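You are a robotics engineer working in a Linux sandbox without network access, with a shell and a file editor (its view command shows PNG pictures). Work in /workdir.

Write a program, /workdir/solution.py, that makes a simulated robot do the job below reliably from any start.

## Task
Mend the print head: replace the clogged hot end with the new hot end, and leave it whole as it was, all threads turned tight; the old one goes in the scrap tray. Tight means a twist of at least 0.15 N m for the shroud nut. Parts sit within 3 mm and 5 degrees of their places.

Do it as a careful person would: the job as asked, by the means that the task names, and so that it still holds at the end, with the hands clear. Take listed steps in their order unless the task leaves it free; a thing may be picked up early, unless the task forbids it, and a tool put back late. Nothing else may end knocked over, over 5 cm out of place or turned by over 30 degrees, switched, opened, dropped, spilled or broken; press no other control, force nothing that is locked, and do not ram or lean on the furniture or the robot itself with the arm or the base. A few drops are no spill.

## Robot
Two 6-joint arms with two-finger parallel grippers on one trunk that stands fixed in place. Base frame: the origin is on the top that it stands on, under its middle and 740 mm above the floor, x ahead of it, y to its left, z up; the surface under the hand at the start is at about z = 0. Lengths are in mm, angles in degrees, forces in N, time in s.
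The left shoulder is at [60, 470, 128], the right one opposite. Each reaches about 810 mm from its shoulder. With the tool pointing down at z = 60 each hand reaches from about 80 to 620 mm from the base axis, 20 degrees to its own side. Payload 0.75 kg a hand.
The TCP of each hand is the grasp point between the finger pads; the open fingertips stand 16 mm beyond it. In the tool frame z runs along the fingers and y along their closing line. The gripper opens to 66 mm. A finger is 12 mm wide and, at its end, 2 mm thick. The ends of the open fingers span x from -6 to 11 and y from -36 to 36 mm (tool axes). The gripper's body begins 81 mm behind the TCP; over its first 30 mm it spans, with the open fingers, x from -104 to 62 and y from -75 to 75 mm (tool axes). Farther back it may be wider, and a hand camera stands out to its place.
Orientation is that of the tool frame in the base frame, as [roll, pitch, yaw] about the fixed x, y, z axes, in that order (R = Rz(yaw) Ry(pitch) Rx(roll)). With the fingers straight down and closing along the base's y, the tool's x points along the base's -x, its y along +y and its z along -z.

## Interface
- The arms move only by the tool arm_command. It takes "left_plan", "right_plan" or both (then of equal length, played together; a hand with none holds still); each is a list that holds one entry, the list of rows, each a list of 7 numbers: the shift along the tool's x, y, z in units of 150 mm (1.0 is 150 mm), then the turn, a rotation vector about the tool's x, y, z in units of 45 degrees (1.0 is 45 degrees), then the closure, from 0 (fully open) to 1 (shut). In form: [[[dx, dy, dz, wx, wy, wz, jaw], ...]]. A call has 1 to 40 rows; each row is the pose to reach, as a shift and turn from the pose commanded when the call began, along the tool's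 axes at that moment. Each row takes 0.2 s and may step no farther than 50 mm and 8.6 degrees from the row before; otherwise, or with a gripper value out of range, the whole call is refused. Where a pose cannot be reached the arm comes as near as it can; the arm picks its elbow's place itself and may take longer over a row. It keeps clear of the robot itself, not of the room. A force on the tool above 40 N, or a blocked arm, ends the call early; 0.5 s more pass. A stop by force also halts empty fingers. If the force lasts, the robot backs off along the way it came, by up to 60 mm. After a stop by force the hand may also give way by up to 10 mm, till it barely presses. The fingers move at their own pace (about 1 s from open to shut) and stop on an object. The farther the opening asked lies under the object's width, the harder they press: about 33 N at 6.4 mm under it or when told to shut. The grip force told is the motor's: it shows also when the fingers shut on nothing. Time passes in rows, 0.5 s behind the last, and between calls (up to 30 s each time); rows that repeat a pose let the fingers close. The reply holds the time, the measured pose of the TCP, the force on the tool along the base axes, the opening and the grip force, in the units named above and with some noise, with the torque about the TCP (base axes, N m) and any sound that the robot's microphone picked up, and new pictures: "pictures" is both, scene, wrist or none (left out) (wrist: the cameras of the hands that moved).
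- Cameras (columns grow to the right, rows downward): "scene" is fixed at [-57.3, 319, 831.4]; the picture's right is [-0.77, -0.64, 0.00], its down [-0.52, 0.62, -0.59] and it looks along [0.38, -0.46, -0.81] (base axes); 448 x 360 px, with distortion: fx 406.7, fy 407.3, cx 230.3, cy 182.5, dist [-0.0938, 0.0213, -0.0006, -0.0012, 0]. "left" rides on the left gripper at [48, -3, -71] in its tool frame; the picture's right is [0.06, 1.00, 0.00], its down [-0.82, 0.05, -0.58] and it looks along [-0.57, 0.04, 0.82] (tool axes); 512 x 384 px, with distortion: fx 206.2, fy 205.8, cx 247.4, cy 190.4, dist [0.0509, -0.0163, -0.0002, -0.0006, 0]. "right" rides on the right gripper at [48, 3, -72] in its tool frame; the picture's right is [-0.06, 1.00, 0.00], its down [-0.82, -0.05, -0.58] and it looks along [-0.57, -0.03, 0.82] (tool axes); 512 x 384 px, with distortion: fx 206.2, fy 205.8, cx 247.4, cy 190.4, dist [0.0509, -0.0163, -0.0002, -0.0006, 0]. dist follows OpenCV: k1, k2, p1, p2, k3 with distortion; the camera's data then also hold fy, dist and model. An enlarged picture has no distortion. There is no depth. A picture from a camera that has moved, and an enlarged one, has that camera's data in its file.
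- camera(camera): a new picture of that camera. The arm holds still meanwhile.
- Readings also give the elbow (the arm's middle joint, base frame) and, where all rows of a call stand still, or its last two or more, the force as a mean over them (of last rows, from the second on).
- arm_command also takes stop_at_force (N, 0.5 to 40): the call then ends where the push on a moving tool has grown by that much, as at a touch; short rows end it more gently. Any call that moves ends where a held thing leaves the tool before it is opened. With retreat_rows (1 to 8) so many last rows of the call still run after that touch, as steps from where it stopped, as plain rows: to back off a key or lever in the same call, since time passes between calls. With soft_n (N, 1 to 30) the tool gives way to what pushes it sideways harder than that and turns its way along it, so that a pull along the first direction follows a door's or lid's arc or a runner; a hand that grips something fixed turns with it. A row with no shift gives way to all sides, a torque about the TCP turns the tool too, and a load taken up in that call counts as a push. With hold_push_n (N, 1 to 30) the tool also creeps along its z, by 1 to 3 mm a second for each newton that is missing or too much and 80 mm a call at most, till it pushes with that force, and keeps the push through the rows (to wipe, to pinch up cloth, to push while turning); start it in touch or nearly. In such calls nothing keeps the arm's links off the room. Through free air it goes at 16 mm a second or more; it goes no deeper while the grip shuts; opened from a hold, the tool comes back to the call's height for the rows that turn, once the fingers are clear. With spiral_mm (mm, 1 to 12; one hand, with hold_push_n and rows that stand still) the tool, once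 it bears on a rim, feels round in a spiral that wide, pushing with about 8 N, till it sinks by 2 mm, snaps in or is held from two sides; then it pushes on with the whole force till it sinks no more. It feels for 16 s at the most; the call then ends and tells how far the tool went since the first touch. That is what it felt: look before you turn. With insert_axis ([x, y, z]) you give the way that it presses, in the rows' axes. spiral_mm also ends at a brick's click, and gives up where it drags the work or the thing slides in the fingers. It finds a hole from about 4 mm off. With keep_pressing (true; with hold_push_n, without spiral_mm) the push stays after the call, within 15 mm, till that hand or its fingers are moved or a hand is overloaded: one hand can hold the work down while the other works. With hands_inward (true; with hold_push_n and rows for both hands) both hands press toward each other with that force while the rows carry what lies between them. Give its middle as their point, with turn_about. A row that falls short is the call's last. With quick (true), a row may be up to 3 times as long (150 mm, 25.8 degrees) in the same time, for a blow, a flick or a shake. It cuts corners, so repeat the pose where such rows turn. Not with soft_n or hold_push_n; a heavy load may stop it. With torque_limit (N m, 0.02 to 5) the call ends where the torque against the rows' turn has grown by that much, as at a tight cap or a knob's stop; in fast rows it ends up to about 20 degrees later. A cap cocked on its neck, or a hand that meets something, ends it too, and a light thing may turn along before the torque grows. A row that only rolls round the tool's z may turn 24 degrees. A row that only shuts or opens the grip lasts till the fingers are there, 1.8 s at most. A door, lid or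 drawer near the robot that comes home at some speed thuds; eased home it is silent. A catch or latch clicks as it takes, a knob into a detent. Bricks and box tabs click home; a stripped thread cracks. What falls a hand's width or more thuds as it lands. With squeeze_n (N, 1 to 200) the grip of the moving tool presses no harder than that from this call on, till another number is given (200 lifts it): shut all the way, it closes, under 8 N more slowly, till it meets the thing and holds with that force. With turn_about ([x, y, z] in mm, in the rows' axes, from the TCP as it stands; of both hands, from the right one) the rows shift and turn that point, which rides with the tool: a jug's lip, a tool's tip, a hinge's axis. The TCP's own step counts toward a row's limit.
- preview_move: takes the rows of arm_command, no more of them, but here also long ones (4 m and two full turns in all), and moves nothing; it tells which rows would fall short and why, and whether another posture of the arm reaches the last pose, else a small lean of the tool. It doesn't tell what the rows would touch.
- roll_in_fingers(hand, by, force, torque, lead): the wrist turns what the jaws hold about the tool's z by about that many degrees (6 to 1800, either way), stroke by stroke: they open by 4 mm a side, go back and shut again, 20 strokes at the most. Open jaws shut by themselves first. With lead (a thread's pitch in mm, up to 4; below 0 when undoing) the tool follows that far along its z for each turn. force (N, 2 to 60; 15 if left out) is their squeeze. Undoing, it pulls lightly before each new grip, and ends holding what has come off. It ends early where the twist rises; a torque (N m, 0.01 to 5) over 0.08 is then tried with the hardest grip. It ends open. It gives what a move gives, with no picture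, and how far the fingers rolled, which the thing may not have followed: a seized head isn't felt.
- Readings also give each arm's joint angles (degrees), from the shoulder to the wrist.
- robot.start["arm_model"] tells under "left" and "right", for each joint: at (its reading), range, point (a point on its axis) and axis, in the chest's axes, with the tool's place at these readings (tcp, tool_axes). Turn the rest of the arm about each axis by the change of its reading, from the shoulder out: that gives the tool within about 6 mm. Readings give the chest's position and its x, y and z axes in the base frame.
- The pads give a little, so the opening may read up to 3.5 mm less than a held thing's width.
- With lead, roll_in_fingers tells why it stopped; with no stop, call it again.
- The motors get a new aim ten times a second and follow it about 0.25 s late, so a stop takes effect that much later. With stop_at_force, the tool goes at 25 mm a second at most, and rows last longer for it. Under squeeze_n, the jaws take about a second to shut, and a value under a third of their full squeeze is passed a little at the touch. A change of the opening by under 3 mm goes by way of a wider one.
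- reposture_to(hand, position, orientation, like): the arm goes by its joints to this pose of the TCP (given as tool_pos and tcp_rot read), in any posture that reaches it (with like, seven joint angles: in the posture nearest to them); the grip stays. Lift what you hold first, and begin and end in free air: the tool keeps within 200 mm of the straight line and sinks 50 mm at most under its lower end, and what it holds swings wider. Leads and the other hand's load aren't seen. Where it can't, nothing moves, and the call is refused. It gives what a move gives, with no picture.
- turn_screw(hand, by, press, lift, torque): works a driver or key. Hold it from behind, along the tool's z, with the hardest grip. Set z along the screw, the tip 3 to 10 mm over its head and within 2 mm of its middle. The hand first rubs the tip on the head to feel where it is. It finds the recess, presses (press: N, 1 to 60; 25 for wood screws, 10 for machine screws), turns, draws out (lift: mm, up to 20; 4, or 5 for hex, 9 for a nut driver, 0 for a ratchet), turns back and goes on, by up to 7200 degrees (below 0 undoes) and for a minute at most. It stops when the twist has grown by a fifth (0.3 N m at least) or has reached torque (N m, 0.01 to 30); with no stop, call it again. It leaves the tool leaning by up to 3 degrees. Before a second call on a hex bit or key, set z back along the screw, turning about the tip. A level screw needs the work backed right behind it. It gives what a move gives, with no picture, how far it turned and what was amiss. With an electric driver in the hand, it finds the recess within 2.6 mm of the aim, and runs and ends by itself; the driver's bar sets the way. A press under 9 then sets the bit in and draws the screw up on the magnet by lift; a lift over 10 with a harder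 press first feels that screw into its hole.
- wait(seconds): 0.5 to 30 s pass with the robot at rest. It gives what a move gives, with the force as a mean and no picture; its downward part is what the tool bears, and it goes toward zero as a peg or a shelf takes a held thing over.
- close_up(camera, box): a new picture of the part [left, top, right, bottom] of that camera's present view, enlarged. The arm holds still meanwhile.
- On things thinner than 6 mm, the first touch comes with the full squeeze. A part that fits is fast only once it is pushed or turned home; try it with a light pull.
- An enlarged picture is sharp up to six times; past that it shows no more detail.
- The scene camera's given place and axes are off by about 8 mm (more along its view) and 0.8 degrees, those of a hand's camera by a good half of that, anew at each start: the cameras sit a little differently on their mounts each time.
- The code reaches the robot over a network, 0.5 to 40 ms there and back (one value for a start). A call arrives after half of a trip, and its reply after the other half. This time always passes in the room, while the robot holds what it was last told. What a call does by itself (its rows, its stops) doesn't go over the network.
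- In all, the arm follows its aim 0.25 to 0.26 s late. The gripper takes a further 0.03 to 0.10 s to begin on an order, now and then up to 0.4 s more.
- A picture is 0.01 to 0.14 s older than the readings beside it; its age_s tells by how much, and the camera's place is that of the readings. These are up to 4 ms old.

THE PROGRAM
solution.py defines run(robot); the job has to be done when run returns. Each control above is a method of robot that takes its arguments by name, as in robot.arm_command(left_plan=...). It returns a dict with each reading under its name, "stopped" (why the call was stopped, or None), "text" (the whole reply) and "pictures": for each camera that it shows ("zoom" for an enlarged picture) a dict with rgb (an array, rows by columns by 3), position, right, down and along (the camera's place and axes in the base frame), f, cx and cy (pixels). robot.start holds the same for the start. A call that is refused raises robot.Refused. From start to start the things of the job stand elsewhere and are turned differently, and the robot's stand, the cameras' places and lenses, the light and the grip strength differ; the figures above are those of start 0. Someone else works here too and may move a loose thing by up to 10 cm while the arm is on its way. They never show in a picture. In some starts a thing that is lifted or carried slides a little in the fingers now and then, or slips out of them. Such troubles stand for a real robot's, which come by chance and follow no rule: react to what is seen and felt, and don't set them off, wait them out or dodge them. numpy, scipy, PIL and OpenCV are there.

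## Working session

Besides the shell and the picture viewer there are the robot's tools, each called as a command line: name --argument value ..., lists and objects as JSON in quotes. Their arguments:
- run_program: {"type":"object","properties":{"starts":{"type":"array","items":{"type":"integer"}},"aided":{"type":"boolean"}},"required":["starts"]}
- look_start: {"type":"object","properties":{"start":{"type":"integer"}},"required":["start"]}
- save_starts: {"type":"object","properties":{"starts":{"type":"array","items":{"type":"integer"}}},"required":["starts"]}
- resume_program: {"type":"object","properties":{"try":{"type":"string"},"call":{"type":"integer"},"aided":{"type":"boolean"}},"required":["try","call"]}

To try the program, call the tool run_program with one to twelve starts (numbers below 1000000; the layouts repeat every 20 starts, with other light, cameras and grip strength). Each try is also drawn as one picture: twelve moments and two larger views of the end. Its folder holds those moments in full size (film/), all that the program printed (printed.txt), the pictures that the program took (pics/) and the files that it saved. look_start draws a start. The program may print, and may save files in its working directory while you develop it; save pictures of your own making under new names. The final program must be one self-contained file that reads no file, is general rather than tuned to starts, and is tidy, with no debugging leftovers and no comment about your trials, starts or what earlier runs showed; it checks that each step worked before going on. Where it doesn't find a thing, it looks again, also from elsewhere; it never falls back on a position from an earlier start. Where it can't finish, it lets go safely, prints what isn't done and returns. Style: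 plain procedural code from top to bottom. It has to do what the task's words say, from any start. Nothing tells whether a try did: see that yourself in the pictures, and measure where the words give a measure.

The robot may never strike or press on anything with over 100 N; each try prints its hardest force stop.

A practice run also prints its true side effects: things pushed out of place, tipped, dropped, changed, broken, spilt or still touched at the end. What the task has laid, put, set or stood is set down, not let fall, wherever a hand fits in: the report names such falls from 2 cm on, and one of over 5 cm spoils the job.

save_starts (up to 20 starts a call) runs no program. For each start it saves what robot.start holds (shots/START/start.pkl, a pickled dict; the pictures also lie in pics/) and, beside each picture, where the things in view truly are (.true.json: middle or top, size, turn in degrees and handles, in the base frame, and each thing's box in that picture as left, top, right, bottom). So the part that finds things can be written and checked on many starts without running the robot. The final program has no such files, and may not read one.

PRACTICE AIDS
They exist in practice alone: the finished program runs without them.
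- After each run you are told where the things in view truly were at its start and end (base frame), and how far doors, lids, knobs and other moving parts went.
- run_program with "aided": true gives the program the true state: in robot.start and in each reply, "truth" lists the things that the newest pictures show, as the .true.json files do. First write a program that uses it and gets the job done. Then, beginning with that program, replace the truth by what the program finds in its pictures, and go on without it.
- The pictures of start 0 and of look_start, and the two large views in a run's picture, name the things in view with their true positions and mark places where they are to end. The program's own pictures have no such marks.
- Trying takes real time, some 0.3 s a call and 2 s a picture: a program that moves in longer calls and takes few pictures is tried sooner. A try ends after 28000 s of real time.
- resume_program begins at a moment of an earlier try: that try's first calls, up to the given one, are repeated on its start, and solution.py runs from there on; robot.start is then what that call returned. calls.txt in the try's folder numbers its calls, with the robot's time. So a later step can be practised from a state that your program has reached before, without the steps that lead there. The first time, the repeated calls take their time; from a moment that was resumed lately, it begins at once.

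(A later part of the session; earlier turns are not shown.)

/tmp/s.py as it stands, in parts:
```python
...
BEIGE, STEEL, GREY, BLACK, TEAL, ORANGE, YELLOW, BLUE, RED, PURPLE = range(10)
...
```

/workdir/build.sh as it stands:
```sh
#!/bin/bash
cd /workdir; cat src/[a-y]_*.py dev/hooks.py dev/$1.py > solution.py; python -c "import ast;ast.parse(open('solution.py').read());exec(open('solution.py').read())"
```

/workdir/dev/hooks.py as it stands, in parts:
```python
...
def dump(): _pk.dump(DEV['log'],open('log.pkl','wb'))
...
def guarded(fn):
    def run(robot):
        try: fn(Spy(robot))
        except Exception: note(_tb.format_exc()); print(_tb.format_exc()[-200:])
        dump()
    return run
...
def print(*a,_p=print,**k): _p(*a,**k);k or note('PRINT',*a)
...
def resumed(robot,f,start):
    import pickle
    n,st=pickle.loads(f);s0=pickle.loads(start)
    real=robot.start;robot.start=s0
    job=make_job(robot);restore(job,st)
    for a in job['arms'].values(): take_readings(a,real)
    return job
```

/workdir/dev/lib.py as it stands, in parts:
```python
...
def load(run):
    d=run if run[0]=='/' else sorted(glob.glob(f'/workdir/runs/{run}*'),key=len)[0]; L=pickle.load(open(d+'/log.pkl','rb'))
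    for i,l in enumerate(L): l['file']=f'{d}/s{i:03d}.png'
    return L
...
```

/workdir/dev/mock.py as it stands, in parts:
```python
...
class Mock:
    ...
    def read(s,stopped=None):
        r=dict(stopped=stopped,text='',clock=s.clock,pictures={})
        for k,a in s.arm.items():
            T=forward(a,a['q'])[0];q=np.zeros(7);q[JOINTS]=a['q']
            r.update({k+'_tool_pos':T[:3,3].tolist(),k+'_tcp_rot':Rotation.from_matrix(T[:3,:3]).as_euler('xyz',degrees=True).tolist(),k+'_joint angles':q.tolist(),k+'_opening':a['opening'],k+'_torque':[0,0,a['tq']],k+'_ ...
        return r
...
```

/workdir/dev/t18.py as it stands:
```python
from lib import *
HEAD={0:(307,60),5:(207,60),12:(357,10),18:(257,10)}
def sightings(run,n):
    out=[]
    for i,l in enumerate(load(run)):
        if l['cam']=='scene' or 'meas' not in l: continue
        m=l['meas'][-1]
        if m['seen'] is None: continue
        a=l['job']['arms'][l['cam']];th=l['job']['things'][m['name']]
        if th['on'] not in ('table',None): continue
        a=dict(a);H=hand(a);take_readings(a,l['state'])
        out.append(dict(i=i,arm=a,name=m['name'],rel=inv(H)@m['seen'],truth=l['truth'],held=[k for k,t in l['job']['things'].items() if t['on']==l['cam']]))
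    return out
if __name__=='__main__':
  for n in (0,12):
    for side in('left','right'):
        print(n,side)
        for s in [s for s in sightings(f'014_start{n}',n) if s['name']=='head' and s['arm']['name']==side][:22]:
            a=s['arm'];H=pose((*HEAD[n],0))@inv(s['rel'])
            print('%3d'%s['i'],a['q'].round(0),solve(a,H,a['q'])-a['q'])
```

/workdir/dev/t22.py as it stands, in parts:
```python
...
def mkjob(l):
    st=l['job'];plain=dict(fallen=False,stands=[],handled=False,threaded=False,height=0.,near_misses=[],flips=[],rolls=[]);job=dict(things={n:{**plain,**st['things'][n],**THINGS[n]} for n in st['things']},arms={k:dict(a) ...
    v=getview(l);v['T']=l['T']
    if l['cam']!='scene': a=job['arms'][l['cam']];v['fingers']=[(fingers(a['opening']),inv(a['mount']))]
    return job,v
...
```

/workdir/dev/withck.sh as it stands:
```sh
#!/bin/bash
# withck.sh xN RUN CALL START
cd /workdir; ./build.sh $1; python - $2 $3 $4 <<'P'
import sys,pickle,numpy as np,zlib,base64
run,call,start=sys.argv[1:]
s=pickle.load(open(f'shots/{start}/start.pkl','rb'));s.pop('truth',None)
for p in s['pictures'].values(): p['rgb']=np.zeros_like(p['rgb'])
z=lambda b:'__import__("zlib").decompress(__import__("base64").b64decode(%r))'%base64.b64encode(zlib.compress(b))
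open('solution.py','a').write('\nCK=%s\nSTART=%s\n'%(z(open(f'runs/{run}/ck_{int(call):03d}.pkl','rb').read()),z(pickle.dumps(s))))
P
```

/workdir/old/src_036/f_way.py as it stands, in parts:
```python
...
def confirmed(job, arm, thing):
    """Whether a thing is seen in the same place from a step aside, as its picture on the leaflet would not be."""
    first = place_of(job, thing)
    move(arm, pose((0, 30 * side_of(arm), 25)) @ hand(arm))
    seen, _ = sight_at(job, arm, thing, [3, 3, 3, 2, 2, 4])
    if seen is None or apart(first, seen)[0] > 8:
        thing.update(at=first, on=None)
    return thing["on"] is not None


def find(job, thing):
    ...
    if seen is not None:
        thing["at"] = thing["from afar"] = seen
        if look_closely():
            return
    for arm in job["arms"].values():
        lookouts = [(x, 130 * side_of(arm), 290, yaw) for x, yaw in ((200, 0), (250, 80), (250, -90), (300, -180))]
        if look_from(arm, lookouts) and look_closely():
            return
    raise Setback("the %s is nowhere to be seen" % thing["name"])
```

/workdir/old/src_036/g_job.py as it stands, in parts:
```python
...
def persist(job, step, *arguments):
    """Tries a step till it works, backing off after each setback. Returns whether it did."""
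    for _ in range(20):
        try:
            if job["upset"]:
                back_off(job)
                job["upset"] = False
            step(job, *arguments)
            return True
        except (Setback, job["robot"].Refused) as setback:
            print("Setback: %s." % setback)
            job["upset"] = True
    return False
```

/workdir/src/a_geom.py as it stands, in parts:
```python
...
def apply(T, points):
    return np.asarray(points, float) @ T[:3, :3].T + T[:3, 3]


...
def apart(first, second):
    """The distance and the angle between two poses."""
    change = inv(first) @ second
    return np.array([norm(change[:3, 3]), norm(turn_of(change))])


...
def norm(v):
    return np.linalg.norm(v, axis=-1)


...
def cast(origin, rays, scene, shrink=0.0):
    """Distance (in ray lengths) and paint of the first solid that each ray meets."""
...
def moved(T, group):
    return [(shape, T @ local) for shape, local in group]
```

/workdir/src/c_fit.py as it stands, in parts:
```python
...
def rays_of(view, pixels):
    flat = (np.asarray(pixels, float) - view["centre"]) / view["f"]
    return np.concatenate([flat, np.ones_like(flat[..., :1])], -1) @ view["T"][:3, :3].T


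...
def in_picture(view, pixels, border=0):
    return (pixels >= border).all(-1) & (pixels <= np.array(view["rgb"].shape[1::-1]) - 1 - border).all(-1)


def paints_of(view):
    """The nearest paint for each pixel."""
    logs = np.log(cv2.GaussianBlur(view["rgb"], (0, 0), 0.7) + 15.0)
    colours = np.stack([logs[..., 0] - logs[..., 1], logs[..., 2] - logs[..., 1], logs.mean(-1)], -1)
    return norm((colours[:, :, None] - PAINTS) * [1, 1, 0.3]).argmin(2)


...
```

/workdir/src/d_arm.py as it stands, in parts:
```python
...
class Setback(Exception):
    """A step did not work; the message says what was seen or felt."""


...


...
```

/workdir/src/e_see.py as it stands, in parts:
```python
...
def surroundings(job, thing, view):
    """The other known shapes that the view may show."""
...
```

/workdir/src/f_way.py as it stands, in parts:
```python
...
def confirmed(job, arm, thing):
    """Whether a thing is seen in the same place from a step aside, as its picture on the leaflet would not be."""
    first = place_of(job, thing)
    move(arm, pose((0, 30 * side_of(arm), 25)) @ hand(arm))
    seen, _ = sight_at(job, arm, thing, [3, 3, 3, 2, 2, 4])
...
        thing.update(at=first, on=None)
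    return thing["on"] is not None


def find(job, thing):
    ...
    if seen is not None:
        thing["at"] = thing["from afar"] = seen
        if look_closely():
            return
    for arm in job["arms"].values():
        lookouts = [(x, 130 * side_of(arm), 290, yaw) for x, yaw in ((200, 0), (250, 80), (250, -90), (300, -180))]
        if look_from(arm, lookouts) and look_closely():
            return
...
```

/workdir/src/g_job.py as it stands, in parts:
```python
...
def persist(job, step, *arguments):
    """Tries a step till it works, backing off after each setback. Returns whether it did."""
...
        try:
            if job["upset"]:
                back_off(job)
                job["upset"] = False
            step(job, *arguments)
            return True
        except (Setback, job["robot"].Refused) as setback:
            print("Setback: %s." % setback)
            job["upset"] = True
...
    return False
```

```bash
cd /workdir; python - <<'P'
import re
def sub(f,a,b):
    s=open(f).read(); assert s.count(a)==1,(f,a,s.count(a)); open(f,'w').write(s.replace(a,b))
if 'class Lost' not in open('src/d_arm.py').read():
    sub('src/f_way.py','''    if seen is None or apart(first, seen)[0] > 8:
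''','''    if seen is None or norm(apply(seen, thing["middle"]) - apply(first, thing["middle"])) > 8:
''')
    sub('src/f_way.py','raise Setback("the %s is nowhere to be seen"','raise Lost("the %s is nowhere to be seen"')
    sub('src/d_arm.py','''    """A step did not work; the message says what was seen or felt."""
''','''    """A step did not work; the message says what was seen or felt."""


class Lost(Setback):
    """A search from all round found nothing."""
''')
    sub('src/g_job.py','''    for _ in range(20):
        try:
            if job["upset"]:''','''    patience = 20
    while patience > 0:
        try:
            if job["upset"]:''')
    sub('src/g_job.py','''            job["upset"] = True
    return False''','''            job["upset"] = True
            patience -= 5 if isinstance(setback, Lost) else 1
    return False''')
P
diff -r src old/src_036
cat > dev/x30.py <<'P'
def run(robot):
    job=resumed(robot,CK,START);p=job['things']['clogged hot end']
    print(p['on'],p['dropped'],persist(job,bring,p,'tray'),persist(job,check_tray),p['on'],persist(job,withdraw))
run=guarded(run)
P
python - <<'P'
import pickle,re
for s in (55,43,57,50):
    d=f'runs/035_start{s}'
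    try: log=pickle.load(open(d+'/log.pkl','rb'))
    except Exception as e: print(s,e); continue
    lines=open(d+'/notes.txt').read().split('\n')
    first=[i for i,l in enumerate(lines) if 'nowhere' in l][0]
    prev=[l for l in lines[:first] if 'PRINT' in l or 'CHECKPOINT' in l][-3:]
    print(s,prev)
    call=int(re.match(r'\[(\d+)',prev[-1]).group(1))
    e=[e for e in log if e['call']>call and 'job' in e][0]
    print(e['call'],e['tag'],e['job']['things']['clogged hot end']['on'])
    pickle.dump((e['call'],e['job']),open(d+'/ck_%03d.pkl'%e['call'],'wb'))
P
```

```text
diff -r src/d_arm.py old/src_036/d_arm.py
16,19d15
< class Lost(Setback):
<     """A search from all round found nothing."""
< 
< 
diff -r src/f_way.py old/src_036/f_way.py
189c189
<     if seen is None or norm(apply(seen, thing["middle"]) - apply(first, thing["middle"])) > 8:
---
>     if seen is None or apart(first, seen)[0] > 8:
226c226
<     raise Lost("the %s is nowhere to be seen" % thing["name"])
---
>     raise Setback("the %s is nowhere to be seen" % thing["name"])
diff -r src/g_job.py old/src_036/g_job.py
272,273c272
<     patience = 20
<     while patience > 0:
---
>     for _ in range(20):
283d281
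<             patience -= 5 if isinstance(setback, Lost) else 1
55 ['[247 584s] CHECKPOINT bring clamp table', '[263 610s] CHECKPOINT bring clogged hot end tray', '[281 642s] PRINT Setback: stopped in row 13 (right hand): the held thing left the tool; the commanded pose is now the measured one.']
286 search None
43 ['[372 867s] PRINT Setback: the clogged hot end lies elsewhere now.', '[387 916s] PRINT DROP clogged hot end 9 22', '[390 922s] PRINT Setback: the clogged hot end has slipped.']
396 search None
57 ['[222 446s] CHECKPOINT bring clogged hot end tray', '[255 509s] PRINT DROP clogged hot end 10 15', '[260 515s] PRINT Setback: the clogged hot end has slipped.']
265 search None
50 ['[654 1796s] CHECKPOINT screw_down left nut', '[740 1945s] CHECKPOINT screw_down right nut', '[820 2087s] CHECKPOINT check_tray ']
823 search tray
```

save_starts --starts '[43,50,55,57]'

```text
shots/43: start.pkl, pics/000_scene.true.json, pics/000_right.true.json, pics/000_left.true.json
shots/50: start.pkl, pics/000_scene.true.json, pics/000_right.true.json, pics/000_left.true.json
shots/55: start.pkl, pics/000_scene.true.json, pics/000_right.true.json, pics/000_left.true.json
shots/57: start.pkl, pics/000_scene.true.json, pics/000_right.true.json, pics/000_left.true.json
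```

```bash
cd /workdir; sed -n 284,288p runs/035_start55/calls.txt | cut -c1-120; dev/withck.sh x30 035_start55 286 55
```

```text
284 650.7 s arm_command
285 652.6 s arm_command
286 652.6 s close_up
287 652.8 s close_up
288 682.5 s arm_command
```

resume_program --try "035_start55" --call 286

```text
start 55: the program ran to its end; ended at 1092 s after 80 calls; force stops 0; side effects: none; picture: runs/038_start55/film.png
truly, at the start (base frame, mm): new hot end middle [351.0, 27.0, 11.0], turned 25.0 degrees; neck clamp middle [257.0, 60.0, 43.0], turned -90.0 degrees; cooling fan middle [229.0, 60.0, 46.0], turned -90.0 degrees; fan shroud middle [232.0, 60.0, 46.0], turned -90.0 degrees; shroud nut middle [257.0, 89.0, 62.0], turned -90.0 degrees; shroud nut middle [257.0, 31.0, 62.0], turned -90.0 degrees; clogged hot end middle [225.0, 60.0, 29.0], turned -90.0 degrees; scrap top [189.0, -295.0, 4.0], turned -79.0 degrees; leaflet middle [529.0, 84.0, 133.0], turned -89.0 degrees; scrap tray middle [189.0, -295.0, 12.0], turned -79.0 degrees
truly, at the end (base frame, mm): new hot end middle [351.0, 27.0, 11.0], turned 25.0 degrees; neck clamp middle [254.0, 182.0, 8.0], turned -45.0 degrees; cooling fan middle [163.0, 242.0, 5.0], turned -90.0 degrees; fan shroud middle [252.0, 255.0, 9.0], turned -89.0 degrees; shroud nut middle [105.0, 179.0, 7.0], turned -144.0 degrees; shroud nut middle [210.0, 180.0, 7.0], turned -169.0 degrees; clogged hot end middle [182.0, -294.0, 15.0], turned -160.0 degrees; scrap top [189.0, -294.0, 4.0], turned -79.0 degrees; scrap tray middle [189.0, -294.0, 12.0], turned -79.0 degrees; leaflet middle [529.0, 84.0, 133.0], turned -89.0 degrees
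None True True True tray True
```

```bash
cd /workdir; cat src/[a-y]_*.py > solution.py; grep -v "(None)\| move \| settle " runs/038_start55/notes.txt | cut -c1-170; grep -c "(None)" runs/038_start55/notes.txt; ls runs | tail -5; nproc; uptime
```

```text
[0 653s] CHECKPOINT bring clogged hot end tray
[8 691s] measure #4 clogged hot end(table) 0.74 0.73 0.63 0.73 0.87 o0.64 -> [-0.4  0.1  0.3] [89.4  0.1  0. ]
[8 691s] find clogged hot end table [299.4 -64.6  -0.3] [ 0.   0.  35.5]
[10 698s] measure #5 clogged hot end(table) 0.76 0.77 0.8 0.95 o0.74 -> [ 0.1  0.6 -0.1] [89.7 -0.2  0.3]
[12 700s] measure #6 clogged hot end(table) 0.76 0.76 0.77 0.79 0.95 o0.90 -> [ 0.1 -0.1 -0.3] [89.5 -0.2  0.2]
[16 707s] pick_up === right clogged hot end on right [ 2.3  0.8 23.9] [180.   -0.3   0.3]
[18 711s] measure #7 tray(table) 0.83 o0.91 -> [-1.2  0.7  1.3] [ 0.1  0.2 -0. ]
[20 714s] measure #8 clogged hot end(right) 0.71 0.71 0.5 0.56 o0.88 -> [-0.5  0.4 -0. ] [-1.  -1.   0.6]
[25 722s] measure #9 clogged hot end(astray) 0.7 0.7 0.69 0.69 0.83 o0.91 -> [-0.1  0.5  0.9] [89.8 -1.1 -1.2]
[25 722s] set_down === right clogged hot end on tray [-2.7 -2.5  4.5] [ 0.5  0.4 88.3]
[25 722s] STEP True
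[25 722s] CHECKPOINT check_tray 
[31 735s] measure #12 tray(table) 0.76 0.76 o0.96 -> [0.1 0.2 0.3] [ 0.2  0.3 -0.1]
[31 735s] find tray table [ 183.7 -297.8   -2.1] [  0.    0.  -79.3]
[55 940s] measure #27 clogged hot end(tray) 0.68 0.68 0.68 0.68 0.71 o0.54 -> NONE
[67 997s] measure #32 clogged hot end(tray) 0.74 0.74 0.74 0.74 0.75 o0.86 -> [-1.1 -1.1 -0.3] [ 0.8  0.4 -0.3]
[79 1090s] measure #39 clogged hot end(tray) 0.65 0.66 0.67 0.66 0.68 o0.57 -> [-0.4 -0.   0.4] [-1.6  0.8  0.5]
[79 1090s] find clogged hot end tray [-3.  -1.2  5.5] [ 0.7  0.3 88.3]
[79 1090s] STEP True
[79 1090s] CHECKPOINT withdraw 
[80 1092s] STEP True
[80 1092s] PRINT None True True True tray True
76
036_start208
036_start209
036_start210
036_start211
038_start55
2
 18:50:48 up 17:11,  0 users,  load average: 0.25, 0.44, 0.60
```

```bash
cd /workdir; grep "measure" runs/038_start55/notes.txt | awk '$4!="#1" && $4!="#3"' | cut -c1-140 | sed -n 8,70p; cat dev/t22.py | head -40; cat dev/ov.py
```

```text
[29 731s] measure #11 tray(None) 0.13 0.81 o0.97 -> [ 3.9  0.9 -2.1] [  0.3   0.3 -30. ]
[29 731s] measure #11 tray(None) 0.19 0.21 -> NONE
[31 735s] measure #12 tray(table) 0.76 0.76 o0.96 -> [0.1 0.2 0.3] [ 0.2  0.3 -0.1]
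[37 763s] measure #16 clogged hot end(None) o0.19 o0.24 o0.27 o0.37 0.64 0.64 0.63 0.64 0.63 o0.32 -> NONE
[37 763s] measure #16 clogged hot end(None) 0.73 0.73 0.73 0.73 0.7 o0.39 -> NONE
[37 763s] measure #16 clogged hot end(None) 0.69 0.7 0.7 0.7 0.72 o0.39 -> NONE
[37 763s] measure #16 clogged hot end(None) 0.65 0.67 0.7 0.7 0.72 o0.39 -> NONE
[40 798s] measure #18 clogged hot end(None) o0.50 0.69 0.73 0.66 0.73 0.76 o0.53 -> NONE
[40 798s] measure #18 clogged hot end(None) o0.61 0.76 0.76 0.65 0.76 0.68 o0.53 -> NONE
[40 798s] measure #18 clogged hot end(None) 0.61 0.68 0.63 0.69 0.76 o0.53 -> NONE
[40 798s] measure #18 clogged hot end(None) 0.68 0.68 0.65 0.69 0.76 o0.53 -> NONE
[40 798s] measure #18 clogged hot end(None) 0.6 0.73 0.65 0.69 0.76 o0.53 -> NONE
[40 798s] measure #18 clogged hot end(None) 0.72 0.72 0.66 0.73 0.76 o0.53 -> NONE
[40 798s] measure #18 clogged hot end(None) 0.7 0.74 0.68 0.73 0.76 o0.53 -> NONE
[40 798s] measure #18 clogged hot end(None) 0.32 0.4 0.33 0.4 -> NONE
[40 798s] measure #18 clogged hot end(None) 0.41 0.0 0.23 0.46 -> NONE
[40 798s] measure #18 clogged hot end(None) 0.44 0.57 0.29 0.43 -> NONE
[40 798s] measure #18 clogged hot end(None) 0.74 0.71 0.56 0.74 -> NONE
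[44 837s] measure #20 clogged hot end(None) o0.70 0.89 0.91 o0.72 -> [ 1.1 -3.8 -3.8] [90.2 -0.6  1.6]
[50 873s] measure #24 clogged hot end(None) o0.14 o0.15 o0.41 0.7 0.7 0.7 0.7 0.73 o0.50 -> NONE
[50 873s] measure #24 clogged hot end(None) o0.56 0.68 0.7 0.69 0.69 0.73 o0.50 -> NONE
[50 873s] measure #24 clogged hot end(None) 0.63 0.66 0.69 0.69 0.73 o0.50 -> NONE
[50 873s] measure #24 clogged hot end(None) 0.53 0.53 0.55 0.66 0.63 o0.47 -> NONE
[50 873s] measure #24 clogged hot end(None) 0.69 0.69 0.69 0.69 0.73 o0.50 -> NONE
[50 873s] measure #24 clogged hot end(None) 0.7 0.7 0.69 0.69 0.73 o0.50 -> NONE
[50 873s] measure #24 clogged hot end(None) 0.62 0.62 0.63 0.64 0.66 o0.53 -> NONE
[50 873s] measure #24 clogged hot end(None) 0.53 0.63 0.63 0.69 0.73 o0.50 -> NONE
[50 873s] measure #24 clogged hot end(None) 0.7 0.69 0.69 0.69 0.73 o0.50 -> NONE
[50 873s] measure #24 clogged hot end(None) 0.59 0.63 0.63 0.64 0.66 o0.53 -> NONE
[50 873s] measure #24 clogged hot end(None) 0.51 0.53 0.72 0.72 0.69 o0.50 -> NONE
[53 908s] measure #26 clogged hot end(None) o0.55 0.7 0.7 0.66 0.7 0.75 o0.61 -> [0.5 0.1 3.4] [90.1 -1.7 -1.2]
[53 908s] measure #26 clogged hot end(None) o0.69 0.7 0.7 0.66 0.7 0.75 o0.61 -> [0.7 0.7 3.4] [90.5 -1.8 -1.2]
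[53 908s] measure #26 clogged hot end(None) 0.69 0.7 0.66 0.7 0.75 o0.61 -> [-0.7 -0.1  1.3] [110.5  -1.7  -1.6]
[53 908s] measure #26 clogged hot end(None) 0.7 0.7 0.66 0.7 0.75 o0.61 -> [-4.9 -1.6 -9.2] [ 79.5  11.4 -14.4]
[53 908s] measure #26 clogged hot end(None) 0.7 0.7 0.66 0.7 0.76 o0.61 -> [-0.5  0.6  0.2] [70.5 -1.9 -0.9]
[53 908s] measure #26 clogged hot end(None) 0.7 0.7 0.66 0.7 0.76 o0.61 -> [-4.3  2.9 -8.2] [ 99.5  12.1 -15.4]
[53 908s] measure #26 clogged hot end(None) 0.39 0.36 0.35 0.43 -> NONE
[53 908s] measure #26 clogged hot end(None) 0.63 0.61 0.65 0.7 0.75 o0.60 -> [-1.7 -0.3 -1.2] [48.6 -2.  -0.5]
[53 908s] measure #26 clogged hot end(None) 0.71 0.71 0.71 0.71 -> NONE
[53 908s] measure #26 clogged hot end(None) 0.47 0.0 0.47 0.75 0.75 o0.53 -> NONE
[53 908s] measure #26 clogged hot end(None) 0.48 0.32 0.54 0.47 -> NONE
[55 940s] measure #27 clogged hot end(tray) 0.68 0.68 0.68 0.68 0.71 o0.54 -> NONE
[65 966s] measure #31 clogged hot end(None) o0.76 0.74 0.74 0.73 0.75 0.76 o0.84 -> [ 2.  -0.2  1.4] [-0.7 -0.3 -0.4]
[65 966s] measure #31 clogged hot end(None) 0.41 0.47 0.48 0.48 -> NONE
[65 966s] measure #31 clogged hot end(None) o0.84 0.77 0.77 0.77 0.77 0.77 o0.83 -> [ 0.8  0.3 -2.6] [-24.5   0.7   0.1]
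[65 966s] measure #31 clogged hot end(None) 0.68 0.68 0.7 0.7 0.74 o0.81 -> [0.7 0.9 4. ] [131.7   0.3   1.4]
[65 966s] measure #31 clogged hot end(None) 0.77 0.77 0.77 0.77 0.77 o0.83 -> [ 1.4 -1.  -1.7] [-3.2  0.5  0.2]
[65 966s] measure #31 clogged hot end(None) 0.73 0.77 0.77 0.77 0.78 o0.83 -> [-0.1 -3.6  3.1] [23.5 -0.6 -0.3]
[65 966s] measure #31 clogged hot end(None) 0.55 0.58 0.58 0.59 -> NONE
[65 966s] measure #31 clogged hot end(None) 0.37 0.53 0.54 0.76 0.77 o0.83 -> [-15.3 -12.6  -5.6] [-18.4  14.7 -29.2]
[65 966s] measure #31 clogged hot end(None) 0.53 0.73 0.77 0.77 0.77 o0.82 -> [-12.3 -12.7 -10.4] [  4.6  18.4 -14.6]
[65 966s] measure #31 clogged hot end(None) 0.55 0.54 0.55 0.55 -> NONE
[65 966s] measure #31 clogged hot end(None) 0.51 0.61 0.6 0.64 -> NONE
[65 966s] measure #31 clogged hot end(None) 0.35 0.35 0.33 0.36 -> NONE
[67 997s] measure #32 clogged hot end(tray) 0.74 0.74 0.74 0.74 0.75 o0.86 -> [-1.1 -1.1 -0.3] [ 0.8  0.4 -0.3]
[74 1037s] measure #36 clogged hot end(None) o0.17 o0.22 o0.24 o0.36 0.66 0.62 0.69 0.69 0.71 o0.39 -> NONE
[74 1037s] measure #36 clogged hot end(None) 0.71 0.71 0.71 0.71 0.69 o0.39 -> NONE
[74 1037s] measure #36 clogged hot end(None) 0.61 0.61 0.62 0.62 0.63 o0.38 -> NONE
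[77 1063s] measure #38 clogged hot end(None) o0.50 0.73 0.73 0.67 0.73 0.76 o0.62 -> [ 1.  -0.1  3.4] [90.7  0.1  0.4]
[77 1063s] measure #38 clogged hot end(None) o0.58 0.74 0.73 0.68 0.74 0.77 o0.63 -> [-0.   0.1 -3.5] [90.6 -0.3 -0.5]
[77 1063s] measure #38 clogged hot end(None) 0.73 0.74 0.68 0.73 0.77 o0.63 -> [-4.9 -1.7 -9.1] [ 79.9  13.6 -12.8]
[77 1063s] measure #38 clogged hot end(None) 0.66 0.74 0.67 0.74 0.77 o0.63 -> [-0.9 -1.1  1. ] [110.6   0.2   0.6]
[77 1063s] measure #38 clogged hot end(None) 0.67 0.74 0.67 0.74 0.77 o0.63 -> [-1.5 -0.5  0.6] [70.6  0.4  0.5]
from t18 import *
def mkjob(l):
    st=l['job'];plain=dict(fallen=False,stands=[],handled=False,threaded=False,height=0.,near_misses=[],flips=[],rolls=[]);job=dict(things={n:{**plain,**st['things'][n],**THINGS[n]} for n in st['things']},arms={k:dict(a) for k,a in st['arms'].items()},**{"felt":[],"tried":[],**st['rest']})
    v=getview(l);v['T']=l['T']
    if l['cam']!='scene': a=job['arms'][l['cam']];v['fingers']=[(fingers(a['opening']),inv(a['mount']))]
    return job,v
if __name__=='__main__':
  R={}
  for n in (0,5,12,18):
    L=load(f'014_start{n}')
    for i,l in enumerate(L):
        if 'meas' not in l: continue
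        m=l['meas'][-1];nm=m['name']
        if m['seen'] is None or l['job']['things'][nm]['on']!='head' or i>52: continue
        job,v=mkjob(L[i-1]);head=job['things']['head']
        for t in things_on(job,'head'): t['at']=t['home']@pose(turn=(0,0,22.5 if t.get('threaded') and len(sys.argv)>1 else 0))
        sh,s1,_=fit(v,moved(L[i-1]['meas'][-1]['seen'],pieces(job,head)),surroundings(job,head,v),head['at'],[5,5,5,2,2,2],(8,5,3));seen=sh@L[i-1]['meas'][-1]['seen']
        _,v2=mkjob(l);v2['T']=head['at']@inv(seen)@v['T'];t=job['things'][nm]
        g=v2['T']@inv(l['T'])@m['seen']
        sh,s2,_=fit(v2,[(t['shape'],g)],surroundings(job,t,v2),g,[5,5,5,2,2,2],(8,5,3))
        e=inv(head['at']@pose(t['home'][:3,3]))@sh@g
        R.setdefault(nm[-3:],[]).append(np.r_[n,i,e[:3,3],e[1,2]*-57.3,e[0,2]*57.3,yaw_of(e),s1,s2])
  for k,r in R.items():
    r=np.array(r)
    if k=='nut': print(r)
    print(k,len(r),r[:,2:].mean(0),r[:,2:8].std(0))
from t22 import *
ims=[];ids=[]
for a in sys.argv[2:]:
    run,i=a.split(':');l=load(run)[int(i)];job,v=mkjob(l)
    for k,t in job['things'].items(): t['name']=k
    if 'meas' in l:
        m=l['meas'][-1];t=job['things'][m['name']];T=m['guess'] if m['seen'] is None else m['seen']
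        ims.append(overlay(v,moved(T,pieces(job,t)),surroundings(job,t,v),s=1.5 if 0 else 2))
    else: ims.append(overlay(v,[],s=2))
    ids.append(a)
im=mont(ims,int(sys.argv[1]),ids);k=min(1,1600/im.shape[1])
cv2.imwrite('m1.png',cv2.resize(im,None,fx=k,fy=k,interpolation=cv2.INTER_AREA))
```

```bash
cd /workdir/dev; cat > t40.py <<'P'
from t22 import *
COL=np.array([(150,200,230),(200,200,200),(120,120,120),(0,0,0),(160,160,0),(0,140,255),(0,255,255),(255,80,0),(0,0,255),(200,0,160)],np.uint8)
ims=[]
for a in sys.argv[1:]:
    run,i=a.split(':');l=load(run)[int(i)];job,v=mkjob(l)
    ims.append(np.vstack([v['rgb'][:,:,::-1].astype(np.uint8),COL[paints_of(v)]]))
im=np.hstack([cv2.resize(i,(400,600)) for i in ims]);cv2.imwrite('m1.png',im)
P
python t40.py 038_start55:16 038_start55:18 038_start55:24 038_start55:4
```

```text
(no output)
```

View /workdir/dev/m1.png

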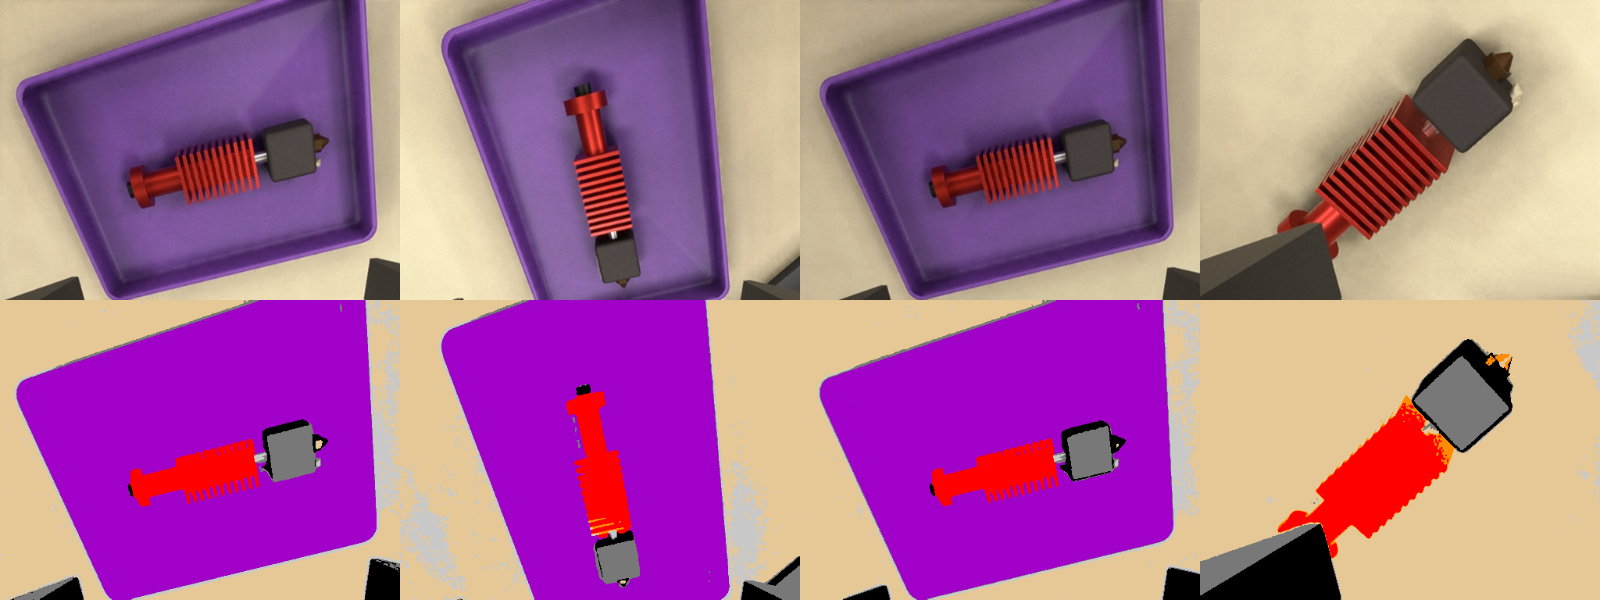

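```bash
cd /workdir/dev; cat > t41.py <<'P'
from t22 import *
import glob,os
runs=[os.path.basename(d) for d in sorted(glob.glob('../runs/03[2-5]_start*'))]
for run in runs:
    try: L=load(run)
    except Exception as e: continue
    R={}
    for i,l in enumerate(L[:130]):
        if 'meas' not in l or l['cam']=='scene': continue
        ms=[m for m in l['meas'] if m['seen'] is not None]
        if not ms or ms[0]['name'] not in('fan','clogged hot end'): continue
        m=ms[0]
        try: job,v=mkjob(l)
        except Exception: continue
        for k,t in job['things'].items(): t['name']=k
        t=job['things'][m['name']]
        px=np.mgrid[0:512:6,0:384:6].reshape(2,-1).T;px=px[in_picture(v,px)]
        rays=rays_of(v,px);eye=v['T'][:3,3]
        front,_=cast(eye,rays,surroundings(job,t,v)+moved(v['T'],v['fingers']))
        d,p=cast(eye,rays,[(t['shape'],m['seen'])]);k=(d<front)&(p==BLACK)
        if k.sum()<10: continue
        lg=np.log(v['rgb']+15).mean(2)[px[k,1],px[k,0]];pp=paints_of(v)[px[k,1],px[k,0]]
        R.setdefault((m['name'][:3],l['cam'][0]),[]).append(((pp==BLACK).mean(),np.isin(pp,[BLACK,GREY]).mean(),np.median(lg)))
    print(run,' | '.join('%s%s b%.2f bg%.2f L%.2f'%(*k,np.min(r,0)[0],np.min(r,0)[1],np.max(r,0)[2]) for k,r in sorted(R.items())),flush=True)
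P
time python t41.py
```

```text
032_start100 clol b0.72 bg0.74 L4.02 | clor b0.69 bg0.71 L4.21 | fanl b0.91 bg0.97 L3.82
032_start101 clol b0.75 bg0.75 L3.96 | clor b0.71 bg0.71 L4.08 | fanl b0.90 bg0.93 L3.69
032_start102 clol b0.77 bg0.79 L3.96 | clor b0.72 bg0.72 L4.18 | fanl b0.94 bg0.96 L3.67
032_start103 clol b0.73 bg0.76 L3.78 | clor b0.71 bg0.73 L4.15 | fanl b0.97 bg0.97 L3.50
032_start104 clol b0.72 bg0.73 L4.13 | clor b0.72 bg0.72 L4.09 | fanl b0.85 bg0.93 L3.84
032_start105 clor b0.63 bg0.68 L4.17 | fanl b0.64 bg0.96 L3.92
032_start106 clol b0.75 bg0.81 L3.93 | clor b0.70 bg0.72 L4.05 | fanl b0.95 bg0.97 L3.68
032_start107 clol b0.73 bg0.73 L4.04 | clor b0.69 bg0.69 L4.09 | fanl b0.90 bg0.95 L3.78
032_start108 clol b0.72 bg0.80 L4.02 | clor b0.69 bg0.79 L3.98 | fanl b0.93 bg0.97 L3.68
032_start109 clol b0.67 bg0.72 L4.24 | clor b0.42 bg0.70 L4.33 | fanl b0.83 bg0.92 L3.89
032_start110 clol b0.72 bg0.72 L4.21 | clor b0.70 bg0.70 L4.17 | fanl b0.74 bg0.92 L4.00
032_start111 clol b0.70 bg0.74 L4.07 | clor b0.59 bg0.59 L4.27 | fanl b0.78 bg0.92 L3.90
033_start112 clor b0.72 bg0.73 L4.10 | fanl b0.82 bg0.94 L3.85
033_start113 clol b0.75 bg0.77 L4.02 | clor b0.40 bg0.69 L4.32 | fanl b0.90 bg0.95 L3.72
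033_start114 clol b0.73 bg0.73 L4.05 | clor b0.58 bg0.59 L4.07 | fanl b0.86 bg0.95 L3.76
033_start115 clor b0.74 bg0.74 L4.17 | fanl b0.86 bg0.92 L3.86
033_start116 clol b0.72 bg0.72 L4.11 | clor b0.73 bg0.73 L4.09 | fanl b0.90 bg0.93 L3.73
033_start117 clol b0.77 bg0.77 L4.06 | clor b0.63 bg0.71 L4.26 | fanl b0.93 bg0.94 L3.79
033_start118 clor b0.74 bg0.75 L4.13 | fanl b0.84 bg0.95 L3.83
033_start119 clol b0.72 bg0.73 L4.03 | clor b0.72 bg0.72 L4.04 | fanl b0.93 bg0.93 L3.72
033_start120 clol b0.72 bg0.72 L4.02 | clor b0.69 bg0.69 L4.15 | fanl b0.90 bg0.93 L3.65
033_start123 clol b0.70 bg0.70 L4.09 | clor b0.68 bg0.71 L4.15 | fanl b0.87 bg0.93 L3.81
033_start125 clor b0.66 bg0.67 L4.10 | fanl b0.83 bg0.93 L3.86
033_start128 clol b0.71 bg0.71 L3.99 | clor b0.75 bg0.75 L3.85 | fanl b0.94 bg0.94 L3.68
034_start22 clol b0.76 bg0.78 L4.00 | clor b0.73 bg0.75 L3.92 | fanl b0.95 bg0.96 L3.68
034_start25 clor b0.70 bg0.71 L4.13 | fanl b0.68 bg0.93 L4.09
034_start29 clol b0.74 bg0.78 L4.12 | clor b0.60 bg0.62 L4.22 | fanl b0.72 bg0.93 L3.93
034_start31 clol b0.78 bg0.78 L4.13 | clor b0.74 bg0.74 L4.10 | fanl b0.90 bg0.96 L3.91
034_start34 clol b0.71 bg0.72 L4.13 | clor b0.59 bg0.59 L4.18 | fanl b0.89 bg0.92 L3.79
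034_start38 fanl b0.80 bg0.97 L3.84
035_start43 clol b0.73 bg0.73 L3.97 | clor b0.95 bg0.95 L3.74 | fanl b0.95 bg0.97 L3.67
035_start45 clor b0.73 bg0.73 L3.93 | fanl b0.94 bg0.95 L3.78
035_start50 clol b0.69 bg0.75 L4.14 | fanl b0.75 bg0.96 L3.98
035_start55 clol b0.86 bg0.86 L4.29 | clor b0.70 bg0.77 L4.26 | fanl b0.77 bg0.94 L3.94
035_start57 clol b0.75 bg0.79 L4.10 | clor b0.72 bg0.77 L4.06 | fanl b0.94 bg0.94 L3.77
035_start59 clol b0.71 bg0.75 L4.12 | clor b0.68 bg0.69 L4.29 | fanl b0.73 bg0.93 L4.01
real	1m58.958s
user	1m53.372s
sys	0m16.998s
```

```bash
cd /workdir; python - <<'P'
import glob,re,collections,numpy as np
R=collections.defaultdict(list)
for f in sorted(glob.glob('runs/03[2-5]_start*/notes.txt')):
    for l in open(f):
        m=re.match(r'\[(\d+) .*measure #(\d+) ([a-z ]+)\((\w+)\) (.*) -> (.*)',l)
        if not m or m[4]=='None': continue
        t=m[5].split()
        if not t or not t[-1].startswith('o'): continue
        sh=max(float(x) for x in t if not x.startswith('o'))
        if sh>0.75: R[m[3].replace('left ','').replace('right ','')].append((float(t[-1][1:]),f[5:17].rstrip('/n'),int(m[2]),m[4],sh))
for k,r in R.items():
    r.sort();print(k,len(r),np.percentile([x[0] for x in r],[1,5,50]),r[:5])
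P
grep -c . runs/036_start207/calls.txt; ls runs/036_start207/pics | wc -l; cat runs/036_start207/printed.txt
```

```text
tray 136 [0.73  0.87  0.965] [(0.72, '035_start55', 393, 'table', 0.84), (0.73, '035_start50', 146, 'table', 0.98), (0.73, '035_start55', 246, 'table', 0.85), (0.82, '035_start57', 74, 'table', 0.93), (0.86, '032_start110', 63, 'table', 0.88)]
new hot end 322 [0.4425 0.8105 0.92  ] [(0.32, '034_start31', 100, 'left', 0.82), (0.32, '034_start31', 100, 'left', 0.82), (0.35, '034_start31', 100, 'left', 0.79), (0.39, '034_start31', 99, 'left', 0.8), (0.64, '034_start31', 96, 'astray', 0.86)]
nut 1055 [0.8254 0.85   0.88  ] [(0.67, '034_start25', 200, 'table', 0.95), (0.74, '035_start43', 43, 'left', 0.79), (0.78, '035_start45', 144, 'head', 0.9), (0.79, '035_start45', 148, 'head', 0.89), (0.8, '032_start105', 117, 'left', 0.92)]
shroud 343 [0.89  0.901 0.94 ] [(0.88, '035_start45', 118, 'table', 0.77), (0.89, '032_start103', 41, 'left', 0.83), (0.89, '032_start109', 41, 'left', 0.81), (0.89, '033_start118', 41, 'left', 0.83), (0.89, '033_start119', 42, 'left', 0.82)]
fan 372 [0.72 0.79 0.89] [(0.6, '035_start57', 53, 'astray', 0.83), (0.65, '032_start105', 55, 'table', 0.99), (0.68, '034_start25', 55, 'head', 0.95), (0.72, '032_start103', 48, 'astray', 0.89), (0.72, '032_start103', 93, 'table', 0.94)]
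clamp 357 [0.8  0.9  0.94] [(0.73, '034_start31', 65, 'left', 0.8), (0.77, '034_start31', 65, 'left', 0.76), (0.8, '034_start31', 65, 'left', 0.83), (0.8, '035_start43', 104, 'astray', 0.92), (0.8, '035_start43', 105, 'astray', 0.81)]
clogged hot end 1101 [0.59 0.74 0.86] [(0.3, '035_start50', 206, 'astray', 0.83), (0.42, '035_start55', 291, 'table', 0.76), (0.44, '035_start55', 184, 'table', 0.86), (0.52, '035_start55', 237, 'table', 0.84), (0.52, '035_start55', 785, 'table', 0.88)]
559
338
Setback: the clamp lies elsewhere now.
Setback: the fan isn't where it was.
Setback: the fan isn't where it was.
The print head is mended.
```

```bash
cd /workdir; ls runs/036_start207/pics | head -12; python - <<'P'
import glob,cv2,numpy as np
fs=sorted(glob.glob('runs/036_start207/pics/*.png'));print(len(fs))
sel=fs[78:126]
ims=[]
for f in sel:
    im=cv2.resize(cv2.imread(f),(200,150),interpolation=cv2.INTER_AREA);cv2.putText(im,f.split('/')[-1][:14],(2,12),0,0.4,(0,0,255),1);ims.append(im)
cv2.imwrite('dev/m1.png',np.vstack([np.hstack(ims[i:i+8]) for i in range(0,48,8)]))
P
```

```text
000_left.json
000_left.png
000_right.json
000_right.png
000_scene.json
000_scene.png
002_zoom.json
002_zoom.png
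005_zoom.json
005_zoom.png
007_zoom.json
007_zoom.png
169
```

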